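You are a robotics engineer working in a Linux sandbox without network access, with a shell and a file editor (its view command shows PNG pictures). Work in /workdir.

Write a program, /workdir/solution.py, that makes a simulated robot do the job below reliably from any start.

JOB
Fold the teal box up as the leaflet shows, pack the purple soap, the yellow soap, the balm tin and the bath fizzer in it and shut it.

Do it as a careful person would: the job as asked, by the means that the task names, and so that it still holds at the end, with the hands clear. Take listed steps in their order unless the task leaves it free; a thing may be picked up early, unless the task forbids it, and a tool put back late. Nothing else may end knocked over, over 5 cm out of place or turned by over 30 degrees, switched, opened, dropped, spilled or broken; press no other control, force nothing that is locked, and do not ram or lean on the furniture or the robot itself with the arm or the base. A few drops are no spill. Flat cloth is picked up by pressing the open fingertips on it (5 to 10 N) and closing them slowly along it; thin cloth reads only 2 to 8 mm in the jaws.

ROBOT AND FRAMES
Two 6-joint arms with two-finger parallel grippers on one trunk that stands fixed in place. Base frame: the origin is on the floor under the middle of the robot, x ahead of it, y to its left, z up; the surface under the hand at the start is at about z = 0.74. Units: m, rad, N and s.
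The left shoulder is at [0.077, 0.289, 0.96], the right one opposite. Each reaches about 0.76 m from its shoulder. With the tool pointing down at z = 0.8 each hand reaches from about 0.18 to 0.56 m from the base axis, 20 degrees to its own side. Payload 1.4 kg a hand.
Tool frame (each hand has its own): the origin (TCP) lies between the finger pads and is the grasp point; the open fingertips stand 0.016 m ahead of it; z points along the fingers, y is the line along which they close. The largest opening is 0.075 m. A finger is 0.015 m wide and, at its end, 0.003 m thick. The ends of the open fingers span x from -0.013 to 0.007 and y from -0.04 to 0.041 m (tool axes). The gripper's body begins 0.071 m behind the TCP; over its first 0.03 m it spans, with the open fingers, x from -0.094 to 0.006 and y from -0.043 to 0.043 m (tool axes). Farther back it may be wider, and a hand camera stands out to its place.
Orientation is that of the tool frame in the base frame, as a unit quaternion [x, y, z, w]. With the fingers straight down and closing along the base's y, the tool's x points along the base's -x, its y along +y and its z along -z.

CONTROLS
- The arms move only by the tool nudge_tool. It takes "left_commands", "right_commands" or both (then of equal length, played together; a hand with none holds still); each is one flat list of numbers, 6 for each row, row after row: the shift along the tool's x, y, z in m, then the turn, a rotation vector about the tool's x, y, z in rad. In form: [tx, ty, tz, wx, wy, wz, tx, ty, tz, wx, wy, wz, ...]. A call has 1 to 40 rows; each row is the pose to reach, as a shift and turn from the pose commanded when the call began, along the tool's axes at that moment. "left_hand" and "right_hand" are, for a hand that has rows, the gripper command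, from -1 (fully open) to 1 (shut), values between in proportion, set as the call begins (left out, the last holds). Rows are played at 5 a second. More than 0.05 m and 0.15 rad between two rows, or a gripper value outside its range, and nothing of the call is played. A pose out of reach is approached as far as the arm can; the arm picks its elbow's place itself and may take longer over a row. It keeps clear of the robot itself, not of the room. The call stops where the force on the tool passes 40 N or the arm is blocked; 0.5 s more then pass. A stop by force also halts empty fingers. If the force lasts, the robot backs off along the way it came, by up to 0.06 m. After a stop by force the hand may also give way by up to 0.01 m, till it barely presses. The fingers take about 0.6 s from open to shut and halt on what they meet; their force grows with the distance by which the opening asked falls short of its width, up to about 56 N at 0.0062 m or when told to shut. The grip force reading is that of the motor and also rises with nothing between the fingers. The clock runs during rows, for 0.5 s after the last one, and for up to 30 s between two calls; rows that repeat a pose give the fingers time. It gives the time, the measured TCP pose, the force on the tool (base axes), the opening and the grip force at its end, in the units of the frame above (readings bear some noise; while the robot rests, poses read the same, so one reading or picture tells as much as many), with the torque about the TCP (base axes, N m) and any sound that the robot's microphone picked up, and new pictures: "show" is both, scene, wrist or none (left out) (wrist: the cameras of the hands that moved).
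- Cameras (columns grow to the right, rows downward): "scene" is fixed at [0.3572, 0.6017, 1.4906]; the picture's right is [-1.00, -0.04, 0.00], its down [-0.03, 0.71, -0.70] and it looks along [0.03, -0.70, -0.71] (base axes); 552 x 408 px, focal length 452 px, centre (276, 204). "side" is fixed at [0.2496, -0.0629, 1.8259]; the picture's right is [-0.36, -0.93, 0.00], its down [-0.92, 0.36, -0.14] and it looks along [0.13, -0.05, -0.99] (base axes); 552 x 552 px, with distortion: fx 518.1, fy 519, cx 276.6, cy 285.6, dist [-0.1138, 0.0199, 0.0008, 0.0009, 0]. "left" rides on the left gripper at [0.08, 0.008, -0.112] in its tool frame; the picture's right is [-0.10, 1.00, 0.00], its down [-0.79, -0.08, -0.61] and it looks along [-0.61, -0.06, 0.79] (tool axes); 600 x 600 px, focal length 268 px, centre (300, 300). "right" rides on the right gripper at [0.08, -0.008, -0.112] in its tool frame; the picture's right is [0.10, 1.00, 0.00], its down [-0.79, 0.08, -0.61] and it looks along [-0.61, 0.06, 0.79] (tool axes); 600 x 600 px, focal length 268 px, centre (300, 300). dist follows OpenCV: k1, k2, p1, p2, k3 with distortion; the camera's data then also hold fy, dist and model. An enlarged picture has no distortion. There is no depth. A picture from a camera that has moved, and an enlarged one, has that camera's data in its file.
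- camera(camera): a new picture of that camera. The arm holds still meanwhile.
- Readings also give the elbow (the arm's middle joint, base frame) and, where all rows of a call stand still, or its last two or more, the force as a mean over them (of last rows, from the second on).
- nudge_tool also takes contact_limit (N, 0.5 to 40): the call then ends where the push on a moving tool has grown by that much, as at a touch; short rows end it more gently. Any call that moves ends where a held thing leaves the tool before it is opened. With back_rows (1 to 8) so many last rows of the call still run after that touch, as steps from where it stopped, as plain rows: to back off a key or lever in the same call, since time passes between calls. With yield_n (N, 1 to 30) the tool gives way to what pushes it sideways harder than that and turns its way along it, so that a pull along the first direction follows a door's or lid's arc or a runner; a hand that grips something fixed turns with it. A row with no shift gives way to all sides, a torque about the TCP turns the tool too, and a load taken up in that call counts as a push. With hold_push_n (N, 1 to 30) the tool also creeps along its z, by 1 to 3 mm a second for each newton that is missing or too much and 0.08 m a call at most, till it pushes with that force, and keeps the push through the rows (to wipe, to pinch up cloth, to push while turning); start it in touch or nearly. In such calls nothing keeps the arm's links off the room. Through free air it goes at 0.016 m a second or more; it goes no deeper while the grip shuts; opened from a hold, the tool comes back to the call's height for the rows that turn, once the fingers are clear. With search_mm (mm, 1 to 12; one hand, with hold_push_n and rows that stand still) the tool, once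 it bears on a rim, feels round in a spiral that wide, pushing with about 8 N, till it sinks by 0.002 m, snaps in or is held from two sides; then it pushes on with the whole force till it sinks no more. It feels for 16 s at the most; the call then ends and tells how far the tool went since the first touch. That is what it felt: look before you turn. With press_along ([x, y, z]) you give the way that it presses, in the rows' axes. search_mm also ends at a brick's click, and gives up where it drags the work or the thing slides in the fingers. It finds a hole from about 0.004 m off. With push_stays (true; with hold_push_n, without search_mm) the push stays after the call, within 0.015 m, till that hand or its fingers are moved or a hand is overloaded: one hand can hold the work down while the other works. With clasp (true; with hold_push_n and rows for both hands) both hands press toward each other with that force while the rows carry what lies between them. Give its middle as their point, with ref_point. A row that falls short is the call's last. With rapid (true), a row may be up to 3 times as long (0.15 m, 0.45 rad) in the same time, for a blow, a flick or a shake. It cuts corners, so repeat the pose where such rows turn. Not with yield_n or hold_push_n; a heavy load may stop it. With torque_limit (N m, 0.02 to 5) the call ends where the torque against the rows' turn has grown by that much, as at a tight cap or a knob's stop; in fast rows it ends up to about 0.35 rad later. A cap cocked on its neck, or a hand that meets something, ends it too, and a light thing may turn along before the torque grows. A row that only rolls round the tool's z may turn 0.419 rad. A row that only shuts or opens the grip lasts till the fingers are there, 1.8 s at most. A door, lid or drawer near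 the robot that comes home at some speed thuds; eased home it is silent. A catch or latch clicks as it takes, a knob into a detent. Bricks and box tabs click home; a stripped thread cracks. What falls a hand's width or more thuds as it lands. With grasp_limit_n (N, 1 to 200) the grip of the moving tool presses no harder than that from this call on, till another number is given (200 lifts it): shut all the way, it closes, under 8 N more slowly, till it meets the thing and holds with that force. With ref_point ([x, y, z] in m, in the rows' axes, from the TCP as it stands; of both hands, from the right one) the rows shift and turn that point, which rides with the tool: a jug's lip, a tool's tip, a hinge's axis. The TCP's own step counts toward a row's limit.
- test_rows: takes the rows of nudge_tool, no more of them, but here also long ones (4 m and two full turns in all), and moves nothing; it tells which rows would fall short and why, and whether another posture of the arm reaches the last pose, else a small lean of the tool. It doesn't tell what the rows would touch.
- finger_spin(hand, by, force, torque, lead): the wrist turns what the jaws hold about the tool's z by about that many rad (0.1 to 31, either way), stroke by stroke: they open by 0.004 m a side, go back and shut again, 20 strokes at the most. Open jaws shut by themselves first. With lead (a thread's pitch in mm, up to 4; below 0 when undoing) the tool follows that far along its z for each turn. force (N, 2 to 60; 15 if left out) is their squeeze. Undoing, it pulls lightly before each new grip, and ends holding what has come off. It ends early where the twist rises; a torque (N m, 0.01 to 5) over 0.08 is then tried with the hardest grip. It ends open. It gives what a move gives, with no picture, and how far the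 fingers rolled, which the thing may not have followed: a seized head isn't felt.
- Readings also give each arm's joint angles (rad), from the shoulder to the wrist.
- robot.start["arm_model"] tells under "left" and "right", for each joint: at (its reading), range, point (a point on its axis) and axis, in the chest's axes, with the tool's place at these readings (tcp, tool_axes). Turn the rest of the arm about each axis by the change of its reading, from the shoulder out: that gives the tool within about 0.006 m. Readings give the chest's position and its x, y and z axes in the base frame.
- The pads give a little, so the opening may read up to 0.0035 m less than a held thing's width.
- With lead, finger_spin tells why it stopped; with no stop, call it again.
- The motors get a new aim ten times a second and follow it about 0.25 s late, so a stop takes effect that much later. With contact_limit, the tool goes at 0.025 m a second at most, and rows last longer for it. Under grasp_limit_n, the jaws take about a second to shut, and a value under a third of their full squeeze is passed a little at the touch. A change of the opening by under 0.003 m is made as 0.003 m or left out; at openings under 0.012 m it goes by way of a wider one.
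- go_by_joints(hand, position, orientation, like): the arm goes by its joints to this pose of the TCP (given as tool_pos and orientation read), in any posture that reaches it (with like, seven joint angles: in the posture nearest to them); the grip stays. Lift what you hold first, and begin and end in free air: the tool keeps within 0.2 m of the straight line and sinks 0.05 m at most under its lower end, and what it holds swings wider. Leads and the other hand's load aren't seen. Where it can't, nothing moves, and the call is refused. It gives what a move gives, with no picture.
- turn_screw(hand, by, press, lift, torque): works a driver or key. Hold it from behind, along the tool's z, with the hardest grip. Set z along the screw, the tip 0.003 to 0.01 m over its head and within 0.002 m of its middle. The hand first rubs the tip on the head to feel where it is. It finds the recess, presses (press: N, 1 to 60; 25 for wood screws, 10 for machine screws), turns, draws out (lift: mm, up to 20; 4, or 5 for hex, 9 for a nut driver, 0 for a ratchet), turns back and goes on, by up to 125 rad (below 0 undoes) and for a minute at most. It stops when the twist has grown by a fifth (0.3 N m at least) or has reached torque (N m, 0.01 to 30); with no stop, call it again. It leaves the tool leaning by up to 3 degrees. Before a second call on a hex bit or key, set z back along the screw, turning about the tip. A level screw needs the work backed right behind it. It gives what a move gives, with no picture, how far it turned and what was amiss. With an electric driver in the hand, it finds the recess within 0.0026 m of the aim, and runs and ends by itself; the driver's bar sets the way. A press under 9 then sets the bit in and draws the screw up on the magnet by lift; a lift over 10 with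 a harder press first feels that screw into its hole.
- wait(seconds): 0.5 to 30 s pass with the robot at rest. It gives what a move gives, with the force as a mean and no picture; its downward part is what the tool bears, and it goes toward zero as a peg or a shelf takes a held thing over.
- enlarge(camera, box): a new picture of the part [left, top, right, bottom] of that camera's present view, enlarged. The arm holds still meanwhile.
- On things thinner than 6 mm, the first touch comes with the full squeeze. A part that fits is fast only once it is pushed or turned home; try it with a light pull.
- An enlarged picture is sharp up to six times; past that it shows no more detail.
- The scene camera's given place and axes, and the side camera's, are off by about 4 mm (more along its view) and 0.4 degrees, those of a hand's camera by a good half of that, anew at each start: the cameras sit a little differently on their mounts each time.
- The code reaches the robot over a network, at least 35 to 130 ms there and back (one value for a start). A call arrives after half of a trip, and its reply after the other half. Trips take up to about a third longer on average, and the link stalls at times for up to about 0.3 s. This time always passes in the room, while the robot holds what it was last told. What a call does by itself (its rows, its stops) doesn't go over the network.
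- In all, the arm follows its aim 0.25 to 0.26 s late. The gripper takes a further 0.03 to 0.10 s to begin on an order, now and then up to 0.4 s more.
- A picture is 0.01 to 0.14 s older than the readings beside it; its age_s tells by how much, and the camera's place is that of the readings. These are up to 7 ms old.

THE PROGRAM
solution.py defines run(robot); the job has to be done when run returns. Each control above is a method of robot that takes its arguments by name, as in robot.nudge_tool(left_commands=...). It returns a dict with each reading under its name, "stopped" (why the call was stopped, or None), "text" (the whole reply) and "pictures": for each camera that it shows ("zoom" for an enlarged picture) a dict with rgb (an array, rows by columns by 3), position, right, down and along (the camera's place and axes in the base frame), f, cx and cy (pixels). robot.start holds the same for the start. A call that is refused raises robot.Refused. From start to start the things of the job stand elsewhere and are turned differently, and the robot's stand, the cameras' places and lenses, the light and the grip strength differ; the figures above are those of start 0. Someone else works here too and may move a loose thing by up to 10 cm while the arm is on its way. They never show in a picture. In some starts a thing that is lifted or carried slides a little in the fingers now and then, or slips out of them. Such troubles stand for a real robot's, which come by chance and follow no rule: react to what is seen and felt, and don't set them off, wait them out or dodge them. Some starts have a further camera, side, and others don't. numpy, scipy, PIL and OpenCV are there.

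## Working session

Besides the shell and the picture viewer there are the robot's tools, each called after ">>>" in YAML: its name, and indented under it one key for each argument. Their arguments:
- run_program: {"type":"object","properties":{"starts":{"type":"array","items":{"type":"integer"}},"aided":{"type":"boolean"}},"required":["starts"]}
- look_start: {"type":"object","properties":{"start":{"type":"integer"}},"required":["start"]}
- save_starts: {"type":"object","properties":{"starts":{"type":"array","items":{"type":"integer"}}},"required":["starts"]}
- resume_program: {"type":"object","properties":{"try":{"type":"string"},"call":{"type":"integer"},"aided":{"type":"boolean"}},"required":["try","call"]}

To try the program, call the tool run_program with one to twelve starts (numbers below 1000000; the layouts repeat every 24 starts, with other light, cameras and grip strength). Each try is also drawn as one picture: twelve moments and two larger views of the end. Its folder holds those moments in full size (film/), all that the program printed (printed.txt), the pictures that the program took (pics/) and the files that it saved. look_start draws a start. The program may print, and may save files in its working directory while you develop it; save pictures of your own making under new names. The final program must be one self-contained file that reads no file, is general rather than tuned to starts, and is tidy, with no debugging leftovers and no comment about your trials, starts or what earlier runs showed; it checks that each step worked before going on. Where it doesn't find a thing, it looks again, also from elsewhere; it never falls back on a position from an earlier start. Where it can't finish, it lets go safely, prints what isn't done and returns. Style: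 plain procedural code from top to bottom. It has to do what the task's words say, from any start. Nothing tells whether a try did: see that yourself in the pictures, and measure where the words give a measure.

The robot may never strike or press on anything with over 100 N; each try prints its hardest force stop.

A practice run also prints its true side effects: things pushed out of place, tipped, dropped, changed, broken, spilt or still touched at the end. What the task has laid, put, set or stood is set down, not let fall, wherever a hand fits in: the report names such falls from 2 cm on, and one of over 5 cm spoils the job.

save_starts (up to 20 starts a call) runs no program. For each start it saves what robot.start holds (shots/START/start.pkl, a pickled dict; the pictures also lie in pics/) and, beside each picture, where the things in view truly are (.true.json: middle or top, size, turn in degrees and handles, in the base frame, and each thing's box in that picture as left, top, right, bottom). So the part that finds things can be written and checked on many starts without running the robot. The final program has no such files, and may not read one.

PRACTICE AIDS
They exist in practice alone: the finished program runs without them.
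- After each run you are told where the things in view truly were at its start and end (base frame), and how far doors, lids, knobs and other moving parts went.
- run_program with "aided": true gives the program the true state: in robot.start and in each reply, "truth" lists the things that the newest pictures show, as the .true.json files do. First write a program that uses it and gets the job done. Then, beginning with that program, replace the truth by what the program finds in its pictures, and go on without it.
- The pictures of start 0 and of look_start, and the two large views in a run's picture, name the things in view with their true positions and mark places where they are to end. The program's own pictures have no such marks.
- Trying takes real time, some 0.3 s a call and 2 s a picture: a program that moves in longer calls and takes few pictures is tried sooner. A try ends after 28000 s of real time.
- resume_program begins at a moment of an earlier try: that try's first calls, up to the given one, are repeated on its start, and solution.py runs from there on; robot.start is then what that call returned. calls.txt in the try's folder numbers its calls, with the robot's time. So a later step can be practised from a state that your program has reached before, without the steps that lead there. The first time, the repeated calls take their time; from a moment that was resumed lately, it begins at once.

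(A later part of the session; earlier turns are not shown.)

```bash
cd /workdir; cat src/c_fold.py
```

```text
# ---------------------------------------------------------------- looking round

OPEN, SHUT = 0.075, 0.0
AJAR = 0.04


def own_side(h, M):
    """A pose given for the left hand, mirrored if the hand is the right one."""
    flip = np.diag([1.0, SIGN[h], 1.0, 1.0])
    return flip @ M @ flip


def home(h):
    return own_side(h, pose(DOWN, [0.30, 0.14, 0.95]))


def aside(h):
    return own_side(h, pose(DOWN, [0.30, 0.25, 0.95]))


def go_home(hands=HANDS):
    move({h: home(h) for h in hands}, {h: OPEN for h in hands}, by_joints=True)
    for h in S.adrift & set(hands):
        regain(h)


def survey():
    """Pictures from both hands in postures like those of the work."""
    views = []
    for place, R in (((0.30, 0.14, 0.95), DOWN), ((0.27, 0.13, 0.86), DOWN), ((0.42, 0.13, 0.86), DOWN),
                     ((0.38, 0.16, 0.86), Rz(-90) @ DOWN), ((0.40, 0.15, 0.86), Rx(-40) @ Rz(-90) @ DOWN),
                     ((0.36, 0.15, 0.84), Rx(-45) @ DOWN), ((0.38, 0.13, 0.93), Ry(-30) @ DOWN),
                     ((0.31, 0.14, 0.88), Rz(25) @ DOWN)):
        move({h: own_side(h, pose(R, place)) for h in HANDS}, {h: OPEN for h in HANDS}, by_joints=True, linger=1)
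        views += take_views()
    return views


def find_blank():
    S.balance = {}
    for _ in range(3):
        views = survey()
        if calibrate(views):
            return views
    raise Failed('the flat box was not found')


def look(hinges=(), hands=HANDS):
    """Measure the box from where the hands are; if that fails, from above."""
    if locate(take_views(hands), hinges):
        return
    raise Failed('the box was lost from sight')


# ---------------------------------------------------------------- working on the box

def on_box(h, R, place, point=TIP, force=(0, 0, 0)):
    """The aim that puts a point of the tool at a place on the box and presses there, all in the box frame.

    R, place, point and force are given for the left hand and mirrored for the right one."""
    B = box_frame()
    flip = np.array([1, SIGN[h], 1])
    M = B @ own_side(h, pose(R, place - R @ point))
    return pressing(h, M, B[:3, :3] @ (flip * force), flip * point)


def in_box(h, point=TIP):
    """Where a point of the tool is in the box frame, mirrored for the right hand."""
    flip = np.array([1, SIGN[h], 1])
    return flip * apply(np.linalg.inv(box_frame()) @ where(h), flip * point)


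def rise(hands, height=0.11, gap=None):
    """Lift the fingertips straight up to a height above the table."""
    move({h: shifted(aimed(h), [0, 0, max(0.0, TABLE + height - apply(aimed(h), TIP)[2])]) for h in hands}, gap)


def holding(h, height=0.0, force=0.0):
    """The shut fingers on the base, out of the other hand's way."""
    return on_box(h, Rx(-22) @ DOWN, (0, 0.058, HALF + 0.0013 + height), force=(0, 0, -force))


def hold_base(h, force):
    move({h: [holding(h, 0.015), holding(h), holding(h, 0, force)]}, step=0.015)


WORK_PLACE = np.array([0.41, 0.06, 0.0])


def slide_blank():
    """Press on the flat blank with both hands and slide it to the work place."""
    start = S.place.copy()
    spots = {h: [0.04, 0, HALF + 0.001] + turn([0, 0, -start[2] / 2]) @ [0, 0.085 * SIGN[h], 0] for h in HANDS}

    def on_blank(place, height, force, drag=0):
        aims = {}
        for h in HANDS:
            R = own_side(h, pose(Rx(-15) @ Rz(-30) @ DOWN, 0))[:3, :3]
            tip = apply(box_frame(place), spots[h] + [0, 0, height])
            aims[h] = pressing(h, pose(R, tip - R @ TIP), drag * np.clip(felt(h), -4, 4) * [1, 1, 0] - [0, 0, force])
        return aims

    move(on_blank(start, 0.06, 0), {h: SHUT for h in HANDS}, by_joints=True)
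    steps = [on_blank(start, 0.01, 0), on_blank(start, 0, 0), on_blank(start, 0, 5)]
    move({h: [step[h] for step in steps] for h in HANDS}, step=0.012)
    for t in (0.15, 0.35, 0.55, 0.78, 1, 1):
        move(on_blank(start + (WORK_PLACE - start) * [t * t, t, t], 0, 5, 1), step=0.012)
    S.place = WORK_PLACE.copy()
    LOG('slid', [(in_box(h) - spots[h] * [1, SIGN[h], 1], felt(h).round(1)) for h in HANDS], TRUE('left', 'box'))
    steps = [on_blank(S.place, 0.002, 0), on_blank(S.place, 0.06, 0)]
    move({h: [step[h] for step in steps] for h in HANDS})


def place_blank():
    for _ in range(4):
        look()
        off = S.place - WORK_PLACE
        LOG('off', off)
        if np.linalg.norm(off[:2]) < 0.016 and abs(off[2]) < 0.09:
            return
        slide_blank()
    raise Failed('the flat box could not be slid into reach')


def hinge(name, along=0.0):
    """A crease's frame: x along it, y toward the flat flap's edge, z out of the inner face of its parent."""
    p = PANELS[name]
    axes = np.c_[p.axis, np.cross([0, 0, 1], p.axis), [0, 0, 1]]
    return panel_poses(S.place, S.folds)[p.parent] @ pose(axes, p.point + along * p.axis)


def at_hinge(h, F, camera, lean, place, point, force=(0, 0)):
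    """The aim for a hand that closes across the crease F, leans outward and has its camera toward `camera` degrees.

    `point` is (outward, up) from between the fingertips along the hand's axes; it is put at `place`, (y, z) in F."""
    flip = 1 if F[:2, 0] @ cos_sin(camera) < 0 else -1
    R = Rx(-lean) @ Rz(90 - 90 * flip) @ DOWN
    tool_point = TIP + [0, flip * point[0], -point[1]]
    return pressing(h, F @ pose(R, [0, *place] - R @ tool_point), F[:3, :3] @ [0, *force], tool_point)


def in_hinge(h, F, outward=0.0):
    """Where the point this far outward from between the fingertips is, as (y, z) in F."""
    M = np.linalg.inv(F) @ where(h)
    return apply(M, TIP + [0, np.sign(M[1, 1]) * outward, 0])[1:]


def crease(h, name, width, along, camera, roll=32, squeeze=17):
    """Break the crease of a flap that lies flat.

    One fingertip holds the card down at the crease, the other is squeezed on the flap's edge and rolls it up."""
    def astride(gap, roll, height=0.0, force=(0, 0), share=0.0):
        span = gap + 0.004
        start = np.array([min(width + 0.004 - gap, 0) - 0.002, HALF + height])
        place = start + share * span * np.array(cos_sin(roll))
        return at_hinge(h, hinge(name, along), camera, -roll, place, ((share - 0.5) * span, 0), force)

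    wide = width + 0.009
    move({h: astride(wide, -4, 0.06), OTHER[h]: aside(OTHER[h])}, {h: wide}, by_joints=True)
    look([], [h])
    move({h: astride(wide, -4, 0.008)}, step=0.02)
    settle({h: astride(wide, -4, 0.008)})
    move({h: [astride(wide, -4, 0, (0, -n), 0.5) for n in (0, 8, 20)]}, step=0.01, linger=1)
    move({}, {h: SHUT}, linger=6, grasp_limit_n=squeeze)
    gap = jaws(h)
    LOG('shut', name, jaws(h), in_hinge(h, hinge(name, along), -jaws(h) / 2), felt(h).round(1))
    if gap > width - 0.008:
        move({h: [astride(gap, -3, 0, (-2, -22), 0.1), astride(gap, 2, 0, (-3, -23))]}, step=0.006)
        move({h: [astride(gap, a, 0, (-min(8, 3 + a / 4), -24)) for a in np.linspace(8, roll, 5)]}, step=0.01, linger=3)
        LOG('rolled', jaws(h), in_hinge(h, hinge(name, along), -jaws(h) / 2), felt(h).round(1), TRUE(h, name))
        move({h: astride(gap, roll - 6, 0, (0, -4))}, step=0.02)
    move({}, {h: width + 0.02}, linger=2, grasp_limit_n=200)
    move({h: [shifted(aimed(h), [0, 0, 0.025]), astride(wide, 0, 0.07)]})
    S.folds[name] = 10
    look([name], [h])
    LOG('creased', S.folds[name], TRUE(h, name))


def fold_over(h, name, width, along, camera, holder, seconds):
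    """Take a creased flap up by its edge, fold it far past upright and keep it there, so that it stays up."""
    g, F, lean, low = OTHER[h], hinge(name, along), 14, 0.62 * width

    def finger(y, z, force=(0, 0)):
        return at_hinge(h, F, camera, lean, (y, z), (AJAR / 2, 0), force)

    def on_edge(angle):
        c, s = cos_sin(angle)
        return finger(width * c, min(low, width * (s - 0.25)))

    def on_face(angle):
        c, s = cos_sin(angle)
        return finger(low * c + HALF * s, low * s - HALF * c)

    move({h: finger(width + 0.01, 0.06), g: holder(g, 0.07)}, {h: AJAR, g: SHUT}, by_joints=True)
    move({h: [finger(width + 0.01, 0.012), finger(width + 0.008, 0)], g: [holder(g, 0.012), holder(g)]}, step=0.018)
    move({h: finger(width, -0.0005), g: holder(g, 0, 18)}, step=0.012)
    move({h: [finger(width - 0.001, 0, (-2, 0)), finger(width - 0.005, 0.005, (-4, 0))]}, step=0.01)
    for M in [on_edge(a) for a in (40, 55, 70)] + [on_face(a) for a in (85, 102, 118, 132, 138)]:
        push_along(h, [M], 11)
        LOG('up', TRUE(h, name), in_hinge(h, F, AJAR / 2), felt(h).round(1))
    pause(seconds)
    move({h: [on_face(a) for a in (125, 100, 75)] + [finger(0.016, low), finger(0.016, 0.07)],
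          g: [holder(g, 0, 18)] * 3 + [holder(g), holder(g, 0.07)]}, step=0.02)
    S.folds[name] = 80
    look([name])
    LOG('set', name, S.folds[name], S.place, TRUE(h, name))


def ear_pose(h, end, angle, force=0.0, clear=0.0, height=0.0):
    """The shut fingertips low against the outer face of an ear at this angle; `end` is -1 in front and 1 behind."""
    c, s = cos_sin(angle)
    out, inward = np.array([end * c, -s, 0]), np.array([-end * s, -c, 0])
    place = [end * 0.0733, 0.0925, 0.012 + height] + 0.037 * out - (HALF + 0.005 + clear) * inward
    lean = np.interp(angle, [30, 110], [28, 14])
    return on_box(h, Rx(-lean) @ Rz(np.interp(angle, [0, 60], [-122, -135]) if end < 0 else 20) @ DOWN, place, force=force * inward)


def fold_ear(h, end):
    name = h + (' front ear' if end < 0 else ' back ear')
    move({h: ear_pose(h, end, 0, 0, 0.02, 0.06)}, {h: SHUT}, by_joints=True)
    move({h: ear_pose(h, end, 0, 0, 0.02)}, step=0.02)
    for part in (((0, 1), (12, 2), (25, 2.5)), ((40, 1.5), (55, 1)), ((70, 1), (85, 1), (100, 1)), ((115, 1), (130 if end > 0 else 145, 1))):
        move({h: [ear_pose(h, end, a, n) for a, n in part]}, step=0.016)
        LOG(part[-1], TRUE(h, name, h + ' side'), felt(h).round(1))
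    pause(4)
    move({h: [ear_pose(h, end, a, 0, 0.003) for a in (115, 95, 75)] + [ear_pose(h, end, 65, 0, 0.008, 0.06)]},
         step=0.02)
    S.folds[name] = 80
    LOG('set', name, TRUE(h, name, h + ' side'))


def fold_ears(h):
    g = OTHER[h]
    move({g: holding(g, 0.07), h: home(h)}, {g: SHUT, h: SHUT}, by_joints=True)
    hold_base(g, 15)
    for end in (1, -1):
        fold_ear(h, end)
    move({g: [holding(g), holding(g, 0.07)]}, step=0.02)


def on_wall(h, name, along, camera, angle=90, height=0.0):
    """The fingers round a wall that stands at this angle."""
    place = 0.019 * np.array(cos_sin(angle)) + [0, height]
    return at_hinge(h, hinge(name, along), camera, 90 - angle, place, (0, 0))


def grip_wall(h, name, along, camera, force):
    angle = S.folds[name]
    move({h: on_wall(h, name, along, camera, angle, 0.06)}, {h: 0.034}, by_joints=True)
    move({h: on_wall(h, name, along, camera, angle)}, step=0.02)
    move({}, {h: SHUT}, linger=4, grasp_limit_n=force)


def let_go(h, gap=0.034):
    move({}, {h: gap}, linger=1, grasp_limit_n=200)
    rise([h], 0.085)


TURNED_PLACE = np.array([0.35, 0.02, np.pi / 2])


def turn_box():
    """Take the box by its right side and turn it, so that its front is to the right and its lid to the left."""
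    start = S.place.copy()
    grip_wall('right', 'right side', 0.03, 180 + np.degrees(start[2]), 15)
    grip = np.linalg.inv(box_frame()) @ aimed('right')
    LOG('gripped', jaws('right'))
    move({'right': [box_frame(start + t * (TURNED_PLACE - start)) @ grip for t in np.linspace(0, 1, 7)]}, step=0.02, linger=1)
    S.place = TURNED_PLACE.copy()
    let_go('right')
    look(['left side', 'right side'])


def crease_front():
    """Hold the front wall down and tip the box up over it until the crease between them gives."""
    F = hinge('front', 0.008)

    def presser(height, force=0):
        return at_hinge('right', F, 180, 30, (0.015, HALF + 0.0015 + height), (0, 0), (0, -force))

    move({'right': presser(0.07)}, {'right': SHUT}, by_joints=True)
    grip_wall('left', 'left side', 0.04, 90, 14)
    move({'right': [presser(0.012), presser(0), presser(0, 18)]}, step=0.015)
    grip = aimed('left')

    def tipped(angle, force):
        G = F @ pose(Rx(-angle), 0) @ np.linalg.inv(F)
        upright = pose(Ry(0.85 * angle * np.sign(F[:3, 0] @ grip[:3, 1])), 0)
        return pressing('left', G @ grip @ upright, force * G[:3, 2])

    for a, n in ((10, 1.5), (20, 3), (28, 3.5), (36, 3)):
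        move({'left': tipped(a, n)}, step=0.012)
        LOG(a, TRUE('right', 'front wall', 'wall top'), felt('left').round(1), felt('right').round(1))
    pause(2)
    move({'left': [tipped(a, 0) for a in (30, 20, 12)]}, step=0.015)
    move({'left': [tipped(a, 0) for a in (9, 6, 3, 0)], 'right': [presser(0, 3), presser(0.004), presser(0.01), presser(0.07)]}, step=0.015)
    let_go('left')
    S.folds['front'] = 10
    look(['front'])
    LOG('front', S.folds['front'], S.place, TRUE('right', 'front wall'))


def holding_behind(height=0.0, force=0.0):
    """The left hand's shut fingers on the base of the turned box."""
    return at_hinge('left', hinge('front', 0.012), 180, -28, (-0.108, HALF + 0.0015 + height), (0, 0), (0, -force))


def front(lean, place, point=(0, 0), force=(0, 0)):
    return at_hinge('right', hinge('front'), 180, lean, place, point, force)


def polar(radius, angle):
    return radius * np.array(cos_sin(angle))


FRONT = ('front wall', 'wall top', 'inner wall')


def crease_top():
    """Lift the front flap, grip it down to the wall's top and bend it there."""
    outer = (AJAR / 2, 0)
    move({'right': front(35, (0.106, 0.05), outer), 'left': holding_behind(0.07)}, {'right': AJAR, 'left': SHUT}, by_joints=True)
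    move({'right': [front(35, (0.104, 0.012), outer), front(35, (0.102, 0.001), outer)],
          'left': [holding_behind(0.012), holding_behind()]}, step=0.018)
    move({'right': front(35, (0.084, 0.001), outer, (-1, 0)), 'left': holding_behind(0, 18)}, step=0.012)
    LOG('under', TRUE('right', *FRONT), in_hinge('right', hinge('front'), AJAR / 2))
    move({'right': [front(35, polar(r, a), outer, polar(2, a + 90)) for r, a in ((0.072, 10), (0.058, 28), (0.046, 48))]}, step=0.014)
    LOG('lifted', TRUE('right', *FRONT), in_hinge('right', hinge('front'), AJAR / 2))
    top = polar(0.044, 55)
    move({'right': front(35, top, force=polar(2, 145))}, {'right': 0.016}, step=0.008)
    move({}, {'right': SHUT}, linger=3, grasp_limit_n=50)
    LOG('gripped', jaws('right'), TRUE('right', *FRONT), in_hinge('right', hinge('front')))
    for lean, force in ((22, -1), (10, -3), (0, -4), (-8, -3)):
        move({'right': front(lean, top, force=polar(force, 145))}, step=0.014)
        LOG(lean, TRUE('right', *FRONT), in_hinge('right', hinge('front')), felt('right').round(1))
    move({'right': front(10, top)}, step=0.025)
    move({'right': front(20, top)}, {'right': 0.05}, linger=1, grasp_limit_n=200)
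    move({'right': front(30, polar(0.105, 50))}, step=0.025)
    LOG('free', TRUE('right', *FRONT))


def lock_front():
    """Push the front wall up and its flap over the ears, press the inner wall down and pinch until it clicks."""
    def leading(gap, lean, place, force=(0, 0)):
        return front(lean, place, (-gap / 2 - 0.002, 0), force)

    def tip():
        return in_hinge('right', hinge('front'), -jaws('right') / 2 - 0.002)

    def bear(gap, lean, y, force):
        sideways = np.clip(hinge('front')[:3, 1] @ felt('right'), -5, 5)
        move({'right': leading(gap, lean, (y, tip()[1]), (sideways, -force))}, {'right': gap}, step=0.012)
        tell((y, force))

    def tell(tag):
        LOG(tag, jaws('right'), TRUE('right', *FRONT, 'left side', 'right side', 'left front ear', 'right front ear'), tip(), felt('right').round(1))

    wide, narrow = 0.046, 0.036
    move({'right': [leading(wide, 20, (0.11, 0.08)), leading(wide, 20, (0.10, 0.045))]}, {'right': wide})
    move({'right': [leading(wide, 20, (0.06, 0.05), (-1, 0)), leading(wide, 20, (0.025, 0.066), (-2, 0)),
                    leading(wide, 20, (-0.005, 0.069), (-3, 0)), leading(wide, 18, (-0.022, 0.066), (-3, -2)),
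                    leading(wide, 14, (-0.031, 0.056), (-1, -4))]}, step=0.012)
    tell('over')
    for force in (12, 16, 19, 22, 24):
        bear(wide, 10, -0.035, force)
        if tip()[1] < 0.044:
            break
    for y in (-0.032, -0.029):
        bear(wide, 10, y, 4)
    for force in (8, 11, 14, 17):
        bear(narrow, 6, -0.032, force)
        if tip()[1] < 0.03:
            break
    for z in (0.018, 0.012, 0.007):
        push_along('right', [leading(narrow, 0, (-0.035, z))], 12, 0.006)
        tell(z)
    move({'right': front(0, (-0.0035, 0.008))}, {'right': SHUT}, step=0.004, linger=4, grasp_limit_n=50)
    tell('pinched')
    move({}, {'right': SHUT}, linger=2, grasp_limit_n=8)
    middle, low = in_hinge('right', hinge('front'))
    move({'right': [front(0, (middle, low), force=(0, -n)) for n in (8, 13, 17)]}, step=0.006, linger=1)
    tell('seated')
    move({'right': front(0, (middle, low))}, step=0.012)
    move({}, {'right': 0.022}, linger=1, grasp_limit_n=200)
    move({'right': front(0, (middle, 0.056))}, step=0.02)
    move({}, {'right': SHUT}, linger=2)
    settle({'right': front(0, (middle - 0.002, 0.054))})
    move({'right': [front(0, (middle - 0.002, 0.045), force=(0, -n)) for n in (0, 8, 16, 24)]}, step=0.008, linger=1)
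    tell('pressed')
    move({'right': [front(0, (middle - 0.002, 0.047)), front(0, (middle, 0.1))],
          'left': [holding_behind(), holding_behind(0.09)]}, step=0.02)
    S.folds.update(front=90, top=90, inner=89)
```

```bash
cd /workdir; cat src/d_carry.py src/e_lid.py
```

```text
# ---------------------------------------------------------------- moving the things

PAD = np.array([-0.003, 0.0, 0.009])  # the middle of a grip on a thing, in the tool frame
CAMERA, BODY = np.array([0.1, 0.0, -0.112]), np.array([-0.094, 0.0, -0.09])
PARKING = {'left': [(0.29, 0.44), (0.39, 0.44), (0.29, 0.54), (0.39, 0.54)],
           'right': [(0.29, -0.31), (0.29, -0.41), (0.39, -0.31), (0.39, -0.41)]}


def find_thing(name):
    """Look for a thing from above its side of the table, and from elsewhere if it isn't there."""
    for R, place in ((DOWN, (0.38, 0.30, 0.97)), (Ry(-30) @ DOWN, (0.52, 0.2, 0.95)),
                     (Rz(-60) @ DOWN, (0.33, 0.42, 0.94)), (Rz(-90) @ DOWN, (0.36, 0.12, 0.94)),
                     (Rz(40) @ Ry(-20) @ DOWN, (0.46, 0.36, 0.95)), (DOWN, (0.30, 0.14, 0.95))):
        move({h: own_side(h, pose(R, place)) for h in HANDS}, {h: OPEN for h in HANDS}, by_joints=True, linger=1)
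        seen = spot_things(take_views())
        S.things.update(seen)
        if name in seen:
            return
    raise Failed(f'the {name} was not found')


def grasp(place, camera, lean, height=0.0):
    """The fingers round a thing at this place, with the camera toward `camera` degrees."""
    R = Rz(camera - 180) @ DOWN @ Ry(lean)
    return pose(R, [place[0], place[1], TABLE + 0.014 + height] - R @ PAD)


def best_camera(h, name, place, lean, aligned):
    """The cost and the camera's direction of the handiest grasp at a place; `aligned` keeps it along the yaw."""
    inward = 180 + np.degrees(np.arctan2(place[1] - 0.3 * SIGN[h], place[0] - 0.06))
    rolls = (np.degrees(place[2]) - inward + 90) % 180 - 90 + np.array([-180, 0, 180]) if aligned else range(-120, 121, 10)

    def cost(roll):
        M = grasp(place, inward + roll, lean)
        margin = min(reach_margin(h, M), reach_margin(h, shifted(M, [0, 0, 0.07])))
        ahead = apply(M, [CAMERA, BODY])[:, 0]
        tips = apply(M, [[0, 0.043, 0], [0, -0.043, 0]])[:, :2]
        room = min([np.linalg.norm(tips - p[:2], axis=1).min() for n, p in S.things.items() if n != name] + [0.05])
        return (0.02 * abs(roll) + 100 * (abs(roll) > 150) + 3 * max(0, 4 - margin) + 0.2 * max(0, 18 - margin)
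                + 1000 * (max(0, 0.18 - ahead.min()) + 0.05 - room) + 100 * (h == 'right') * max(0, ahead.max() - 0.48))

    return min((cost(roll), inward + roll) for roll in rolls)


def plan_carry(h, name, goal, packing):
    """The lean of the hand and the camera's directions at the start and at the goal."""
    plans = []
    for lean in (0,) if packing else (0, 15, -15, 30, -30):
        first = best_camera(h, name, S.things[name], lean, THINGS[name].long)
        last = best_camera(h, name, goal, lean, THINGS[name].long or packing)
        plans.append((first[0] + last[0] + 0.1 * abs(lean), lean, first[1], last[1]))
    return min(plans)[1:]


def pick_up(h, name, goal, packing):
    """Look at the thing from close by and grip it. Gives the plan for carrying it."""
    for _ in range(4):
        place = S.things[name]
        lean, camera, _ = plan_carry(h, name, goal, packing)
        move({h: grasp(place, camera, lean, 0.07)}, {h: OPEN}, by_joints=True, linger=1)
        seen = spot_things(take_views([h]))
        S.things.update(seen)
        if name not in seen:
            find_thing(name)
        elif np.linalg.norm(seen[name][:2] - place[:2]) < 0.012:
            break
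    else:
        raise Failed(f'the {name} could not be measured')
    lean, camera, last = plan_carry(h, name, goal, packing)
    move({h: grasp(S.things[name], camera, lean, 0.06)}, by_joints=True)
    move({h: grasp(S.things[name], camera, lean)}, step=0.02, linger=1)
    move({}, {h: SHUT}, linger=3, grasp_limit_n=15)
    LOG('gripped', name, S.things[name], lean, round(camera), round(last), jaws(h), apply(where(h), PAD), S.reply[h + '_finger_force'])
    if abs(jaws(h) - THINGS[name].width) > 0.006:
        raise Failed(f'the {name} is not between the fingers')
    return lean, camera, last


def carry(h, name, goal, gate=None):
    """Carry a thing low over the table and set it down at the goal (x, y, yaw).

    A gate is the way into the box: a point outside it, a point inside it and the height between them."""
    lean, first, last = pick_up(h, name, goal, gate is not None)
    start, steps = S.things[name], np.linspace(0, 1, 9)
    places = start[:2] + steps[:, None] * ((gate[0] if gate else goal)[:2] - start[:2])
    crowded = any(np.linalg.norm(places - p[:2], axis=1).min() < 0.08 for n, p in S.things.items() if n != name)
    path = [grasp(p, first + t * (last - first), lean, 0.034 if crowded else 0.014) for p, t in zip(places, steps)]
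    if gate:
        path += [grasp(p, last, lean, gate[2]) for p in (gate[0], gate[0], gate[1], goal)]
    move({h: path}, step=0.025)
    move({h: grasp(goal, last, lean, 0.002 if gate else -0.001)}, step=0.012, linger=1)
    LOG('down', name, jaws(h), apply(where(h), PAD), felt(h).round(1))
    move({}, {h: THINGS[name].width + 0.011}, linger=1, grasp_limit_n=200)
    move({h: grasp(goal, last, lean, 0.08)}, step=0.025)
    S.things[name] = goal


def parked(place):
    return place[0] < 0.42 and (place[1] > 0.41 or place[1] < -0.28)


def park(name):
    """Move a thing to the side, out of the way of the box."""
    if name not in S.things:
        find_thing(name)
    if not parked(S.things[name]):
        h = 'left' if S.things[name][1] > 0 else 'right'
        others = np.array([p[:2] for n, p in S.things.items() if n != name] + [(0, 0)])
        spot = max(PARKING[h], key=lambda p: min(0.09, np.linalg.norm(others - p, axis=1).min()))
        carry(h, name, np.array([*spot, 0.0]))
        go_home([h])


def back_off():
    """Let go of whatever is held and take both hands up and home."""
    move({}, {h: min(OPEN, jaws(h) + 0.014) for h in HANDS}, linger=2, grasp_limit_n=200)
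    rise(HANDS)
    go_home()


def persist(step, *args, tries=3):
    """Do a step; where it fails, back off and try again."""
    for left in range(tries - 1, -1, -1):
        try:
            return step(*args)
        except Failed as failure:
            LOG('!!FAILED', step.__name__, args, failure)
            if not left:
                raise
            back_off()


def clear_table(views):
    S.things = spot_things(views)
    for name in sorted(THINGS, key=lambda n: -abs(S.things.get(n, [0, 1])[1])):
        persist(park, name, tries=5)


SLOTS = {'left': [(0.031, 0.042), (0.031, -0.034)], 'right': [(-0.02, 0.042), (-0.02, -0.034)]}


def packed(name):
    x, y, _ = apply(np.linalg.inv(box_frame()), [*S.things[name][:2], TABLE])
    return abs(x) < 0.05 and abs(y) < 0.065


def pack(name):
    """Put a thing in a free quarter of the box: over the front wall from the right, between the ears from the left."""
    look(hands=HANDS)
    B, h = box_frame(), 'left' if S.things[name][1] > S.place[1] else 'right'
    others = np.array([p[:2] for n, p in S.things.items() if n != name])
    x, y = max(SLOTS[h] + SLOTS[OTHER[h]],
               key=lambda p: min(0.045, np.linalg.norm(others - apply(B, [*p, 0])[:2], axis=1).min()))
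    lane, height = (0, 0.036) if h == 'left' else (y, 0.05)
    goal = np.array([*apply(B, [x, y, 0])[:2], S.place[2] + np.pi / 2])
    move({OTHER[h]: aside(OTHER[h])}, by_joints=True)
    carry(h, name, goal, (apply(B, [0.125 * SIGN[h], lane, 0]), apply(B, [x, lane, 0]), height))
    go_home()


def pack_things():
    for name in sorted(THINGS, key=lambda n: abs(S.things[n][1])):
        persist(pack, name, tries=5)


# ---------------------------------------------------------------- the lid

def crease2(h, name, width, along, camera):
    """Break the crease of a flap that lies flat.

    One fingertip holds the card down inside the crease, the other is squeezed on the flap's edge and rolls it up."""
    def astride(gap, roll, height=0.0, force=(0, 0), share=0.0):
        span = gap + 0.004
        place = np.array([width - 0.068, HALF + height]) + share * polar(span, roll)
        return at_hinge(h, hinge(name, along), camera, -roll, place, ((share - 0.5) * span, 0), force)

    move({h: astride(OPEN, -2, 0.06), OTHER[h]: aside(OTHER[h])}, {h: OPEN}, by_joints=True, grasp_limit_n=200)
    look([name], [h])
    move({h: astride(OPEN, -2, 0.008)}, step=0.02)
    settle({h: astride(OPEN, -2, 0.008)})
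    move({h: [astride(OPEN, -2, 0, (0, -n), 0.5) for n in (0, 8, 22)]}, step=0.01, linger=1)
    move({h: astride(0.066, -2, 0, (0, -22), 0.5)}, {h: 0.035}, linger=4, grasp_limit_n=16)
    for roll in (2, 8, 14, 18):
        move({h: astride(jaws(h), roll, 0, (-2, -24))}, step=0.006)
        LOG(name, roll, jaws(h), TRUE(h, name))
    move({h: astride(0.064, 10, 0, (0, -8))}, step=0.012)
    move({h: astride(0.07, 2, 0.002)}, {h: OPEN}, step=0.012, grasp_limit_n=200)
    move({h: astride(OPEN, -2, 0.06)})
    S.folds[name] = 18
    look([name], [h])
    LOG('creased', S.folds[name], TRUE(h, name))


def holder_at(x, y, R):
    def holder(h, height=0.0, force=0.0):
        B = box_frame()
        return pressing(h, pose(R, apply(B, [x, y, HALF + 0.002 + height]) - R @ TIP), [0, 0, -force])
    return holder


def fold_over2(h, name, width, along, camera, holder, seconds, lean=14, far=172):
    """Take a creased flap up by its edge, fold it far past upright and keep it there, so that it stays up."""
    g, F, low = OTHER[h], hinge(name, along), 0.62 * width

    def finger(y, z, force=(0, 0)):
        return at_hinge(h, F, camera, lean, (y, z), (0.013, 0), force)

    def on_edge(angle):
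        c, s = cos_sin(angle)
        return finger(width * c, width * s - 0.008)

    def on_face(angle):
        c, s = cos_sin(angle)
        return finger(low * c + HALF * s, low * s - HALF * c)

    move({h: finger(width + 0.01, 0.06), g: holder(g, 0.07)}, {h: 0.026, g: SHUT}, by_joints=True)
    move({h: [finger(width + 0.01, 0.012), finger(width + 0.008, 0)], g: [holder(g, 0.012), holder(g)]}, step=0.018)
    move({h: finger(width, -0.0005), g: holder(g, 0, 26)}, step=0.012)
    move({h: [finger(width - 0.002, 0, (-2, 0)), finger(width - 0.005, 0.006, (-4, 1))]}, step=0.01)
    for M in [on_edge(a) for a in (42, 56, 70, 84)] + [on_face(a) for a in np.linspace(100, far, 1 + int(np.ceil((far - 100) / 16)))]:
        push_along(h, [M], 13)
        LOG('up', TRUE(h, name), in_hinge(h, F, 0.013), felt(h).round(1), felt(g).round(1))
    pause(seconds)
    rest = 0.57 * far
    clear = width * cos_sin(rest)[0] + 0.012
    move({h: [on_face(a) for a in np.linspace(far, rest, 4)[1:]] + [finger(clear, low), finger(clear, 0.06)],
          g: [holder(g, 0, 26)] * 3 + [holder(g), holder(g, 0.05)]}, step=0.02)
    S.folds[name] = rest
    look([name])
    LOG('set', name, S.folds[name], S.place, TRUE(h, name))


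LID = ('back wall', 'lid', 'tuck', 'left wing', 'right wing')


def swung(grip, name, angle):
    """A grip on the tuck, carried round a crease by this angle while the hand turns only by a third of it."""
    F = hinge(name)
    tip = apply(F @ pose(Rx(angle), 0) @ np.linalg.inv(F), apply(grip, TIP))
    R = turn(np.radians(0.9 * angle) * F[:3, 0]) @ grip[:3, :3]
    return pose(R, tip - R @ TIP)


def crease_lid():
    """Lift the lid by its tuck twice: to break the crease of the back wall, then the lid's own."""
    move({'right': aside('right')}, by_joints=True)
    grip_wall('left', 'tuck', 0, 180, 20)
    grip = aimed('left')
    for name, x, lean, angles in (('back', 0.071, 14, (14, 28, 38, 46)), ('lid', 0.11, 22, (12, 24, 36, 46, 52))):
        holder = holder_at(x, 0, Rx(lean) @ Rz(-25) @ DOWN)
        move({'right': holder('right', 0.06 if name == 'back' else 0.025), 'left': grip}, {'right': SHUT}, by_joints=True)
        move({'right': [holder('right', 0.012), holder('right'), holder('right', 0, 16)]}, step=0.015)
        for a in angles:
            push_along('left', [swung(grip, name, a)], 5, 0.015)
            LOG(a, TRUE('left', *LID), felt('left').round(1), felt('right').round(1))
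        if name == 'back':
            move({'left': [swung(grip, name, a) for a in (25, 12, 4)]}, step=0.02)
            move({'right': [holder('right'), holder('right', 0.02)]}, step=0.015)
    move({'left': [swung(grip, 'lid', a) for a in (40, 30, 22)]}, step=0.02)
    move({'right': [holder('right'), holder('right', 0.01), shifted(holder('right', 0.07), [0, -0.03, 0])]}, step=0.02)
    move({}, {'left': 0.05}, linger=2, grasp_limit_n=200)
    move({'left': shifted(aimed('left'), [0, 0, 0.06])})
    LOG('free', TRUE('left', *LID))


def shut_lid():
    """Get under the lid and push it over, while the right hand stands in front of the box as a stop."""
    F = hinge('back')

    def pusher(y, z, lean, force=(0, 0)):
        return at_hinge('left', F, 180, lean, (y, z), (0, 0), force)

    def stop(height, force=0):
        return front(35, (0.008, height), force=(0, -force))

    move({'left': pusher(0.23, 0.13, 45), 'right': stop(0.07)}, {h: SHUT for h in HANDS}, by_joints=True)
    move({'left': [pusher(0.23, 0.04, 60), pusher(0.19, 0.032, 60), pusher(0.15, 0.032, 60)],
          'right': [stop(0.012), stop(0), stop(0, 12)]}, step=0.02)
    def tell(tag):
        LOG(tag, TRUE('left', *LID), TRUE('right', 'box'), in_hinge('left', F), felt('left').round(1), in_hinge('right', hinge('front')), felt('right').round(1))

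    move({'left': [pusher(y, z, lean, (-n, 0)) for y, z, lean, n in ((0.125, 0.05, 60, 0), (0.095, 0.064, 60, 0.5), (0.06, 0.07, 58, 1), (0.025, 0.074, 52, 2), (0, 0.076, 45, 1.5),
                       (-0.02, 0.077, 38, 1))]}, step=0.015)
    for y, z, lean in ((-0.036, 0.075, 36), (-0.046, 0.072, 36)):
        push_along('left', [pusher(y, z, lean)], 6, 0.015)
        tell(y)
    y = in_hinge('left', F)[0] - 0.004
    move({'left': pusher(y, 0.069, 36, (-0.5, -2))}, step=0.01)
    move({'right': [stop(0.002), front(25, (0.035, 0.02)), front(15, (0.035, 0.07))]}, step=0.02)
    tell('rest'); SNAP('c', cams=('scene', 'right'), at=(-0.03, 0, 0.05), half=80); CHECK('hooked')


def tuck_in():
    F = hinge('back')

    def pusher(y, z, lean, force=(0, 0)):
        return at_hinge('left', F, 180, lean, (y, z), (0, 0), force)

    def tell(tag):
        LOG(tag, TRUE('left', *LID), TRUE('right', 'box'), in_hinge('left', F), felt('left').round(1), in_hinge('right', hinge('front')), felt('right').round(1))

    for lean, y, z in ((15, 0.016, 0.072), (15, 0.006, 0.066), (18, -0.003, 0.059), (28, -0.010, 0.054)):
        push_along('right', [front(lean, (y, z))], 5, 0.008)
        tell(y)
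    y, z = in_hinge('left', F)
    for n in (4, 7, 10, 13):
        move({'left': pusher(y - 0.003, in_hinge('left', F)[1] - 0.002, 30, (0, -n))}, step=0.006, linger=1)
        tell(n)
    SNAP('c', at=(-0.03, 0, 0.05), half=80)
    move({'right': front(35, (0.03, 0.07))}, step=0.02)
    move({'left': pusher(y - 0.005, 0.046, 30, (0, -12))}, step=0.01, linger=1)
    tell('down')
    move({'left': [pusher(y - 0.005, 0.048, 30), pusher(y, 0.06, 30)]}, step=0.006, linger=2)
    tell('off')
    pause(10)
    tell('off')
    move({'left': pusher(0.06, 0.12, 40)}, step=0.015)
```

```bash
cd /workdir; cat src/bb_things.py; cat dev/harness.py; cat dev/main.py; cat dev/m.sh dev/b.sh dev/l.sh dev/s.sh; cat /tmp/chain.py; cat dev/geo.py; ls runs | tail -5
```

```text
# ---------------------------------------------------------------- the things to pack, in pictures

def outline(length, width, radius, heights):
    """Points round a thing with rounded corners, at these heights above its foot."""
    points = []
    for angle in np.arange(7.5, 360, 15):
        way = np.array(cos_sin(angle))
        points += [[*(np.sign(way) * [length / 2 - radius, width / 2 - radius] + radius * way), z] for z in heights]
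    return np.array(points)


THINGS = {
    'purple soap': SimpleNamespace(width=0.042, long=True, seen=outline(0.0635, 0.0395, 0.004, (0.002, 0.021))),
    'yellow soap': SimpleNamespace(width=0.042, long=True, seen=outline(0.0635, 0.0395, 0.004, (0.002, 0.021))),
    'balm tin': SimpleNamespace(width=0.043, long=False, seen=outline(0.043, 0.043, 0.0215, (0.02,))),
    'bath fizzer': SimpleNamespace(width=0.046, long=False, seen=outline(0.045, 0.045, 0.0225, (0.002, 0.023)))}
WAYS = np.array(cos_sin(np.arange(0, 360, 15)))


def colour_masks(view):
    """Where each thing's colour is in a view, and where there is bare table or card."""
    logs = np.log(view.rgb + 4)
    red, blue = logs[..., 0] - logs[..., 1], logs[..., 2] - logs[..., 1]
    green = view.rgb[..., 1]
    wood = (red > 0.1) & (red < 0.33) & (blue < -0.28) & (blue > -0.65) & (green > 30)
    card = view.teal > 0.08
    light = np.float32(wood * green + card * 1.3 * green)
    light = (cv2.blur(light, (91, 91)) + 1) / (cv2.blur(np.float32(wood | card), (91, 91)) + 0.01)
    return {'purple soap': (blue > 0.1) & (red > 0.08),
            'yellow soap': (blue < -0.78) & (green > 0.5 * light),
            'balm tin': (blue > -0.27) & (np.abs(red - 0.04) < 0.13) & (green > light),
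            'bath fizzer': (red > 0.25) & (blue > -0.22) & (blue < 0.1) & (green > 0.4 * light),
            'wood': wood, 'ground': wood | card}


def on_level(view, C, uv, z):
    """The point at this height that a pixel shows."""
    ray = C[:3, :3] @ [*(uv - view.centre) / view.f, 1]
    return C[:3, 3] + ray * (z - C[2, 3]) / min(ray[2], -0.01)


def fit_thing(view, C, name, hull):
    """The place (x, y, yaw) at which the thing has this outline in the view, and the misfit in metres."""
    start = on_level(view, C, hull.mean(0), TABLE + 0.015)
    scale = (start - C[:3, 3]) @ C[:3, 2] / view.f
    target = (hull @ WAYS).max(0)

    def misses(x):
        points = THINGS[name].seen @ turn([0, 0, x[2]]).T + [x[0], x[1], TABLE]
        return scale * ((project(view, C, points) @ WAYS).max(0) - target)

    x = min(([*start[:2], yaw] for yaw in np.arange(0, 3.1, 0.26)), key=lambda x: np.std(misses(x)))
    for _ in range(4):
        J = np.array([(misses(x + d) - misses(x)) / 1e-4 for d in 1e-4 * np.eye(3)]).T
        x = x - np.linalg.solve(J.T @ J + 1e-5 * np.eye(3), J.T @ misses(x))
    return x, np.sqrt(np.mean(misses(x) ** 2)), scale


def spot_things(views):
    """The best sighting of each thing that lies in full view on the table or the card."""
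    best = {}
    for view in views:
        C, masks = camera_pose(view), colour_masks(view)
        for name in THINGS:
            mask = cv2.morphologyEx(np.uint8(masks[name]), cv2.MORPH_CLOSE, np.ones((5, 5), np.uint8))
            for contour in cv2.findContours(mask, cv2.RETR_EXTERNAL, cv2.CHAIN_APPROX_SIMPLE)[0]:
                hull = cv2.convexHull(contour)
                if not 100 < cv2.contourArea(hull) < 30000 or hull.min() < 2 or hull.max() > len(mask) - 3:
                    continue
                hull = hull[:, 0] + 0.5
                place, misfit, scale = fit_thing(view, C, name, hull)
                ring = hull[(hull @ WAYS).argmax(0)] + WAYS.T * 0.007 / scale
                free = lookup(np.float32(masks['ground']), ring[None]).mean()
                doubt = misfit + 2 * scale + 0.008 * (1 - free)
                if misfit < 0.0023 and free > 0.75 and 0.1 < place[0] < 0.8 and doubt < best.get(name, [1])[0]:
                    best[name] = doubt, place
    return {name: place for name, (_, place) in best.items()}


import pickle, os, traceback
np.set_printoptions(precision=4, suppress=True, linewidth=200)
def LOG(*a):
    with open('log.txt','a') as f: print('%.0f'%S.reply['t'],*[round(float(x),3) if isinstance(x,(float,np.floating)) else x for x in a],file=f)
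class Spy:
    def __init__(s,r,n=0): s.r=r; s.n=n; s.start=r.start; s.Refused=r.Refused; s.truth={}; s.take(r.start)
    def take(s,r):
        if 'truth' in r: s.fresh={('tuck' if 'flap' in t['name'] else t['name'].replace('teal box ','').replace('teal ','').replace('lid wing','wing')):t for t in r['truth']}; s.truth.update(s.fresh)
    def __getattr__(s,k):
        def f(**kw):
            r=getattr(s.r,k)(**kw); s.n+=1; s.take(r)
            if k in('nudge_tool','wait'):
                if r['stopped'] or 'out of reach' in r['text']:
                    LOG('!!STOP',s.n,r['stopped'],[l[-110:] for l in r['text'].split('\n') if 'reach' in l]); S.stops=getattr(S,'stops',0)+1
                    if S.stops>getattr(S,'max_stops',1): raise RuntimeError('stops')
                for l in r['text'].split('\n'):
                    if any(w in l.lower() for w in('sound','click','thud','crack','heard')): LOG('!!',l[:150])
            return r
        return f
def TRUE(cam,*names):
    if not S.robot.truth: return None
    S.robot.camera(camera=cam); f=S.robot.fresh
    return ' '.join('%s=%s'%(''.join(w[0] for w in n.split()) if ' ' in n else n,f[n].get('now',f[n].get('centre')) if n in f else '?') for n in names)
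def ALL(tag=''):
    if not S.robot.truth: return
    t={}
    for c in ('left','right','scene'): S.robot.camera(camera=c); t.update(S.robot.fresh)
    LOG(tag,' '.join('%s=%s'%(''.join(w[0] for w in n.split()) if ' ' in n else n,v['now']) for n,v in sorted(t.items()) if 'now' in v and abs(v['now'])>0.5),[t['box'][k] for k in('centre','yaw','tilt')] if 'box' in t else '')
def SNAP(tag,cams=('scene',),half=90,at=(0,0,0.04)):
    for c in cams:
        if c in HANDS: im=S.robot.camera(camera=c)['pictures'][c]['rgb']
        else:
            p=S.robot.start['pictures'].get(c) or S.fixed.get(c)
            if p is None: continue
            d=apply(box_frame(),at)-p['position']; z=d@p['along']; u,v=p['cx']+p['f']*(d@p['right'])/z,p['cy']+p['f']*(d@p['down'])/z
            im=S.robot.enlarge(camera=c,box=[int(max(0,u-half)),int(max(0,v-half*.74)),int(min(552,u+half)),int(min(408 if c=='scene' else 552,v+half*.74))])['pictures']['zoom']['rgb']
        S.snaps=getattr(S,'snaps',0)+1
        cv2.imwrite('snap%02d_%s_%s.png'%(S.snaps,tag,c[:2]),im[...,::-1])
def CHECK(name):
    pickle.dump(({k:v for k,v in vars(S).items() if k not in('robot','reply','snaps')},S.robot.n,S.robot.truth),open('ck_'+name+'.pkl','wb')); LOG('== checkpoint',name,'call',S.robot.n)
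def START(robot,ck=None):
    begin(Spy(robot)); S.fixed={c:{k:v for k,v in p.items() if k!='rgb'} for c,p in robot.start['pictures'].items()}
    if ck:
        d,n,t=pickle.load(open('/workdir/runs/'+ck+'.pkl','rb')); vars(S).update(d); S.robot.n=n; S.robot.truth={**t,**S.robot.truth}
def run(robot):
    try: main(robot)
    except Exception: LOG(traceback.format_exc()[-900:])
def ZOOM(h,tag,point,half=30):
    p=S.robot.camera(camera=h)['pictures'][h]; d=apply(reading(h),point)-p['position']; z=d@p['along']; u,v=p['cx']+p['f']*(d@p['right'])/z,p['cy']+p['f']*(d@p['down'])/z
    im=S.robot.enlarge(camera=h,box=[int(u-half),int(v-half),int(u+half),int(v+half)])['pictures']['zoom']['rgb']
    S.snaps=getattr(S,'snaps',0)+1; cv2.imwrite('snap%02d_%s.png'%(S.snaps,tag),im[...,::-1])
_play = play_rows
def play_rows(rows, gap, options):
    for h, r in rows.items():
        q = np.array(r); over = np.maximum(JOINT_LOW - q, q - JOINT_HIGH).max(0)
        if over.max() > -0.02: LOG('!!LIMIT', h, 'joint', int(over.argmax()) + 1, round(float(np.degrees(over.max())), 1), 'call', S.robot.n + 1, traceback.extract_stack()[-3].name)
    _play(rows, gap, options)
_locate = locate
def locate(views, hinges=()):
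    import copy
    before = copy.deepcopy({k: v for k, v in vars(S).items() if k not in ('robot', 'reply')})
    raw = copy.deepcopy(views)
    ok = _locate(views, hinges)
    a = agreement(views) if ok else 0
    if not ok or a < 0.975 or sum(v.matches for v in views) < 80:
        LOG('!!LOOK', ok, a, [v.matches for v in views], 'call', S.robot.n)
        if not ok: pickle.dump((before, raw, hinges), open('look%d.pkl' % S.robot.n, 'wb'))
    return ok
def main(robot):
    START(robot,'057_start7/ck_leftwing'); S.max_stops=3
    move({'right':aside('right')},by_joints=True)
    crease2('left','tuck',0.035,0,180)
    fold_over2('left','tuck',0.035,0,180,holder_at(0.165,0,Rx(25)@DOWN),0.5,14,104)
    CHECK('flaps')
    crease_lid(); ALL(); CHECK('lid')
    shut_lid(); tuck_in(); ALL(); SNAP('end',half=100); pause(30); ALL()
#!/bin/bash
# m.sh  (main on stdin)
cat > /workdir/dev/main.py; cat /workdir/src/*.py /workdir/dev/harness.py /workdir/dev/main.py > /workdir/solution.py; python3 -m py_compile /workdir/solution.py && python3 -m pyflakes /workdir/solution.py 2>/dev/null | grep undefined
#!/bin/bash
cat /workdir/src/*.py /workdir/dev/harness.py /workdir/dev/main.py > /workdir/solution.py; python3 -m py_compile /workdir/solution.py && python3 -m pyflakes /workdir/solution.py 2>/dev/null | grep undefined; true
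#!/bin/bash
n=$(ls -d /workdir/runs/* | tail -1 | xargs basename | cut -d_ -f1)
for d in /workdir/runs/${n}_*; do echo "## $d"; cat $d/log.txt; done
#!/bin/bash
# contact sheet of the last run's snaps: s.sh cols size [glob]
n=$(ls -d /workdir/runs/* | tail -1 | xargs basename | cut -d_ -f1)
python3 /workdir/dev/sheet.py /tmp/s.png $1 $2 1.4 /workdir/runs/${n}_*/snap${3:-*}.png
def main(robot):
    START(robot); S.max_stops=6
    views=find_blank()
    clear_table(views)
    place_blank(); go_home()
    CHECK('slid')
    crease('left', 'left side', 0.043, -0.02, 180)
    crease('left', 'right side', 0.043, 0.03, 180)
    go_home()
    for h in HANDS:
        fold_over(h, h+' side', 0.043, 0, 180, holding, 8)
    ALL(); CHECK('sides')
    for h in HANDS:
        fold_ears(h)
    go_home(); look([h+e for h in HANDS for e in (' side',' front ear',' back ear')]); ALL(); CHECK('ears')
    turn_box(); go_home(); ALL()
    crease_front(); go_home(); look(['front']); ALL()
    CHECK('front')
    crease_top(); ALL(); CHECK('top')
    lock_front()
import sys, pickle, glob
exec(''.join(open(f).read() for f in sorted(glob.glob('/workdir/src/*.py'))))
np.set_printoptions(precision=4, suppress=True, linewidth=200)
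from scipy.spatial.distance import cdist
def LOG(*a): pass
def nominal(place):
    S.calibration={h:np.zeros(15) for h in HANDS}; S.place=np.array(place); S.folds={n:0.0 for n in PANELS}
def seg(a,b,r,n=6): return [(*(np.array(a)+t*(np.array(b)-np.array(a))),r) for t in np.linspace(0,1,n)]
_HB={}
def hand_balls(M,gap=0.0):
    if gap not in _HB:
        L=[]
        for y in (-0.038,0,0.038):
            for z in (-0.076,-0.1): L+=seg((-0.089,y,z),(0.001,y,z),0.006,5)
        L+=seg((-0.044,0,-0.125),(-0.044,0,-0.2),0.034,4)
        L+=seg((0,0,-0.1),(0.08,0,-0.118),0.008,5)+[(0.085,0,-0.118,0.018)]
        for s in (1,-1):
            L+=seg((0.004,s*(gap/2+0.001),0.014),(0.002,s*(gap/2+0.022),-0.066),0.003,7)+seg((-0.003,s*(gap/2+0.001),0.014),(-0.088,s*(gap/2+0.022),-0.066),0.003,9)
            L+=seg((0.002,s*(gap/2+0.022),-0.066),(-0.088,s*(gap/2+0.022),-0.066),0.004,5)
        _HB[gap]=np.array(L)
    L=_HB[gap].copy(); L[:,:3]=apply(M,L[:,:3]); return L
def body_clear(h,M,gap=0.0):
    b=balls(h,M,gap)[15:]; d=np.maximum(0,np.c_[b[:,0]-0.14,np.abs(b[:,2]-0.89)-0.03]); return (np.linalg.norm(d,axis=1)-b[:,3]).min()
def balls(h,M,gap=0.0):
    q=ik(h,M); s=SIGN[h]; A=turn([0,0,-s*q[0]]); o=np.array([0.06,0.3*s,0.96])
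    a=[q[1],q[1]+q[2]-BEND,q[1]+q[2]+q[3]]; d=[A@[np.sin(t),0,np.cos(t)] for t in a]
    p0=o+A@[0.02,0,0]; p1=p0+UPPER*d[0]; p2=p1+FORE*d[1]; p3=p2+WRIST*d[2]
    fwd=A@[-np.cos(a[2]),0,np.sin(a[2])]; lat=A@[0,1,0]
    L=seg(p0,p1,0.04)+seg(p1,p2,0.035,9)+seg(p2-0.02*lat,p2+0.02*lat,0.036,3)+seg(p3,p3+0.075*fwd,0.034,4)+seg(p2,p3+0.04*fwd,0.025,4)
    return np.r_[np.array(L),hand_balls(M,gap)]
def clearance(ML,MR,gl=0.0,gr=0.0):
    a,b=balls('left',ML,gl),balls('right',MR,gr); D=cdist(a[:,:3],b[:,:3])-a[:,3:]-b[:,3]
    return D.min()
def wall_clear(M,gap=0.0,names=('front','inner','left side','right side','left back ear','right back ear')):
    P=panel_poses(S.place,S.folds); pts=np.concatenate([apply(P[n],PANELS[n].rim) for n in names]); b=hand_balls(M,gap)
    return (cdist(pts,b[:,:3])-b[:,3]).min()
def tray():
    S.folds.update({'front':90,'top':90,'inner':90,**{h+e:90 for h in HANDS for e in (' side',' front ear',' back ear')}})
057_start7
058_start7
059_start7
060_start7
061_start7
```

```bash
cd /workdir; cat runs/061*/printed.txt | tail -50; ls runs/061*/ runs/061*/film; ls start0 start0/pics
```

```text
runs/061_start7/:
calls.txt
ck_flaps.pkl
ck_hooked.pkl
ck_lid.pkl
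film
film.png
log.txt
pics
printed.txt
snap01_c_sc.png
snap02_c_ri.png
snap03_c_sc.png
snap04_end_sc.png
solution.py

runs/061_start7/film:
00_668s.png
01_704s.png
02_704s.png
03_741s.png
04_781s.png
05_822s.png
06_822s.png
07_869s.png
08_872s.png
09_903s.png
10_903s.png
11_903s.png
start0:
pics

start0/pics:
000_left.json
000_left.png
000_right.json
000_right.png
000_scene.json
000_scene.png
000_side.json
000_side.png
```

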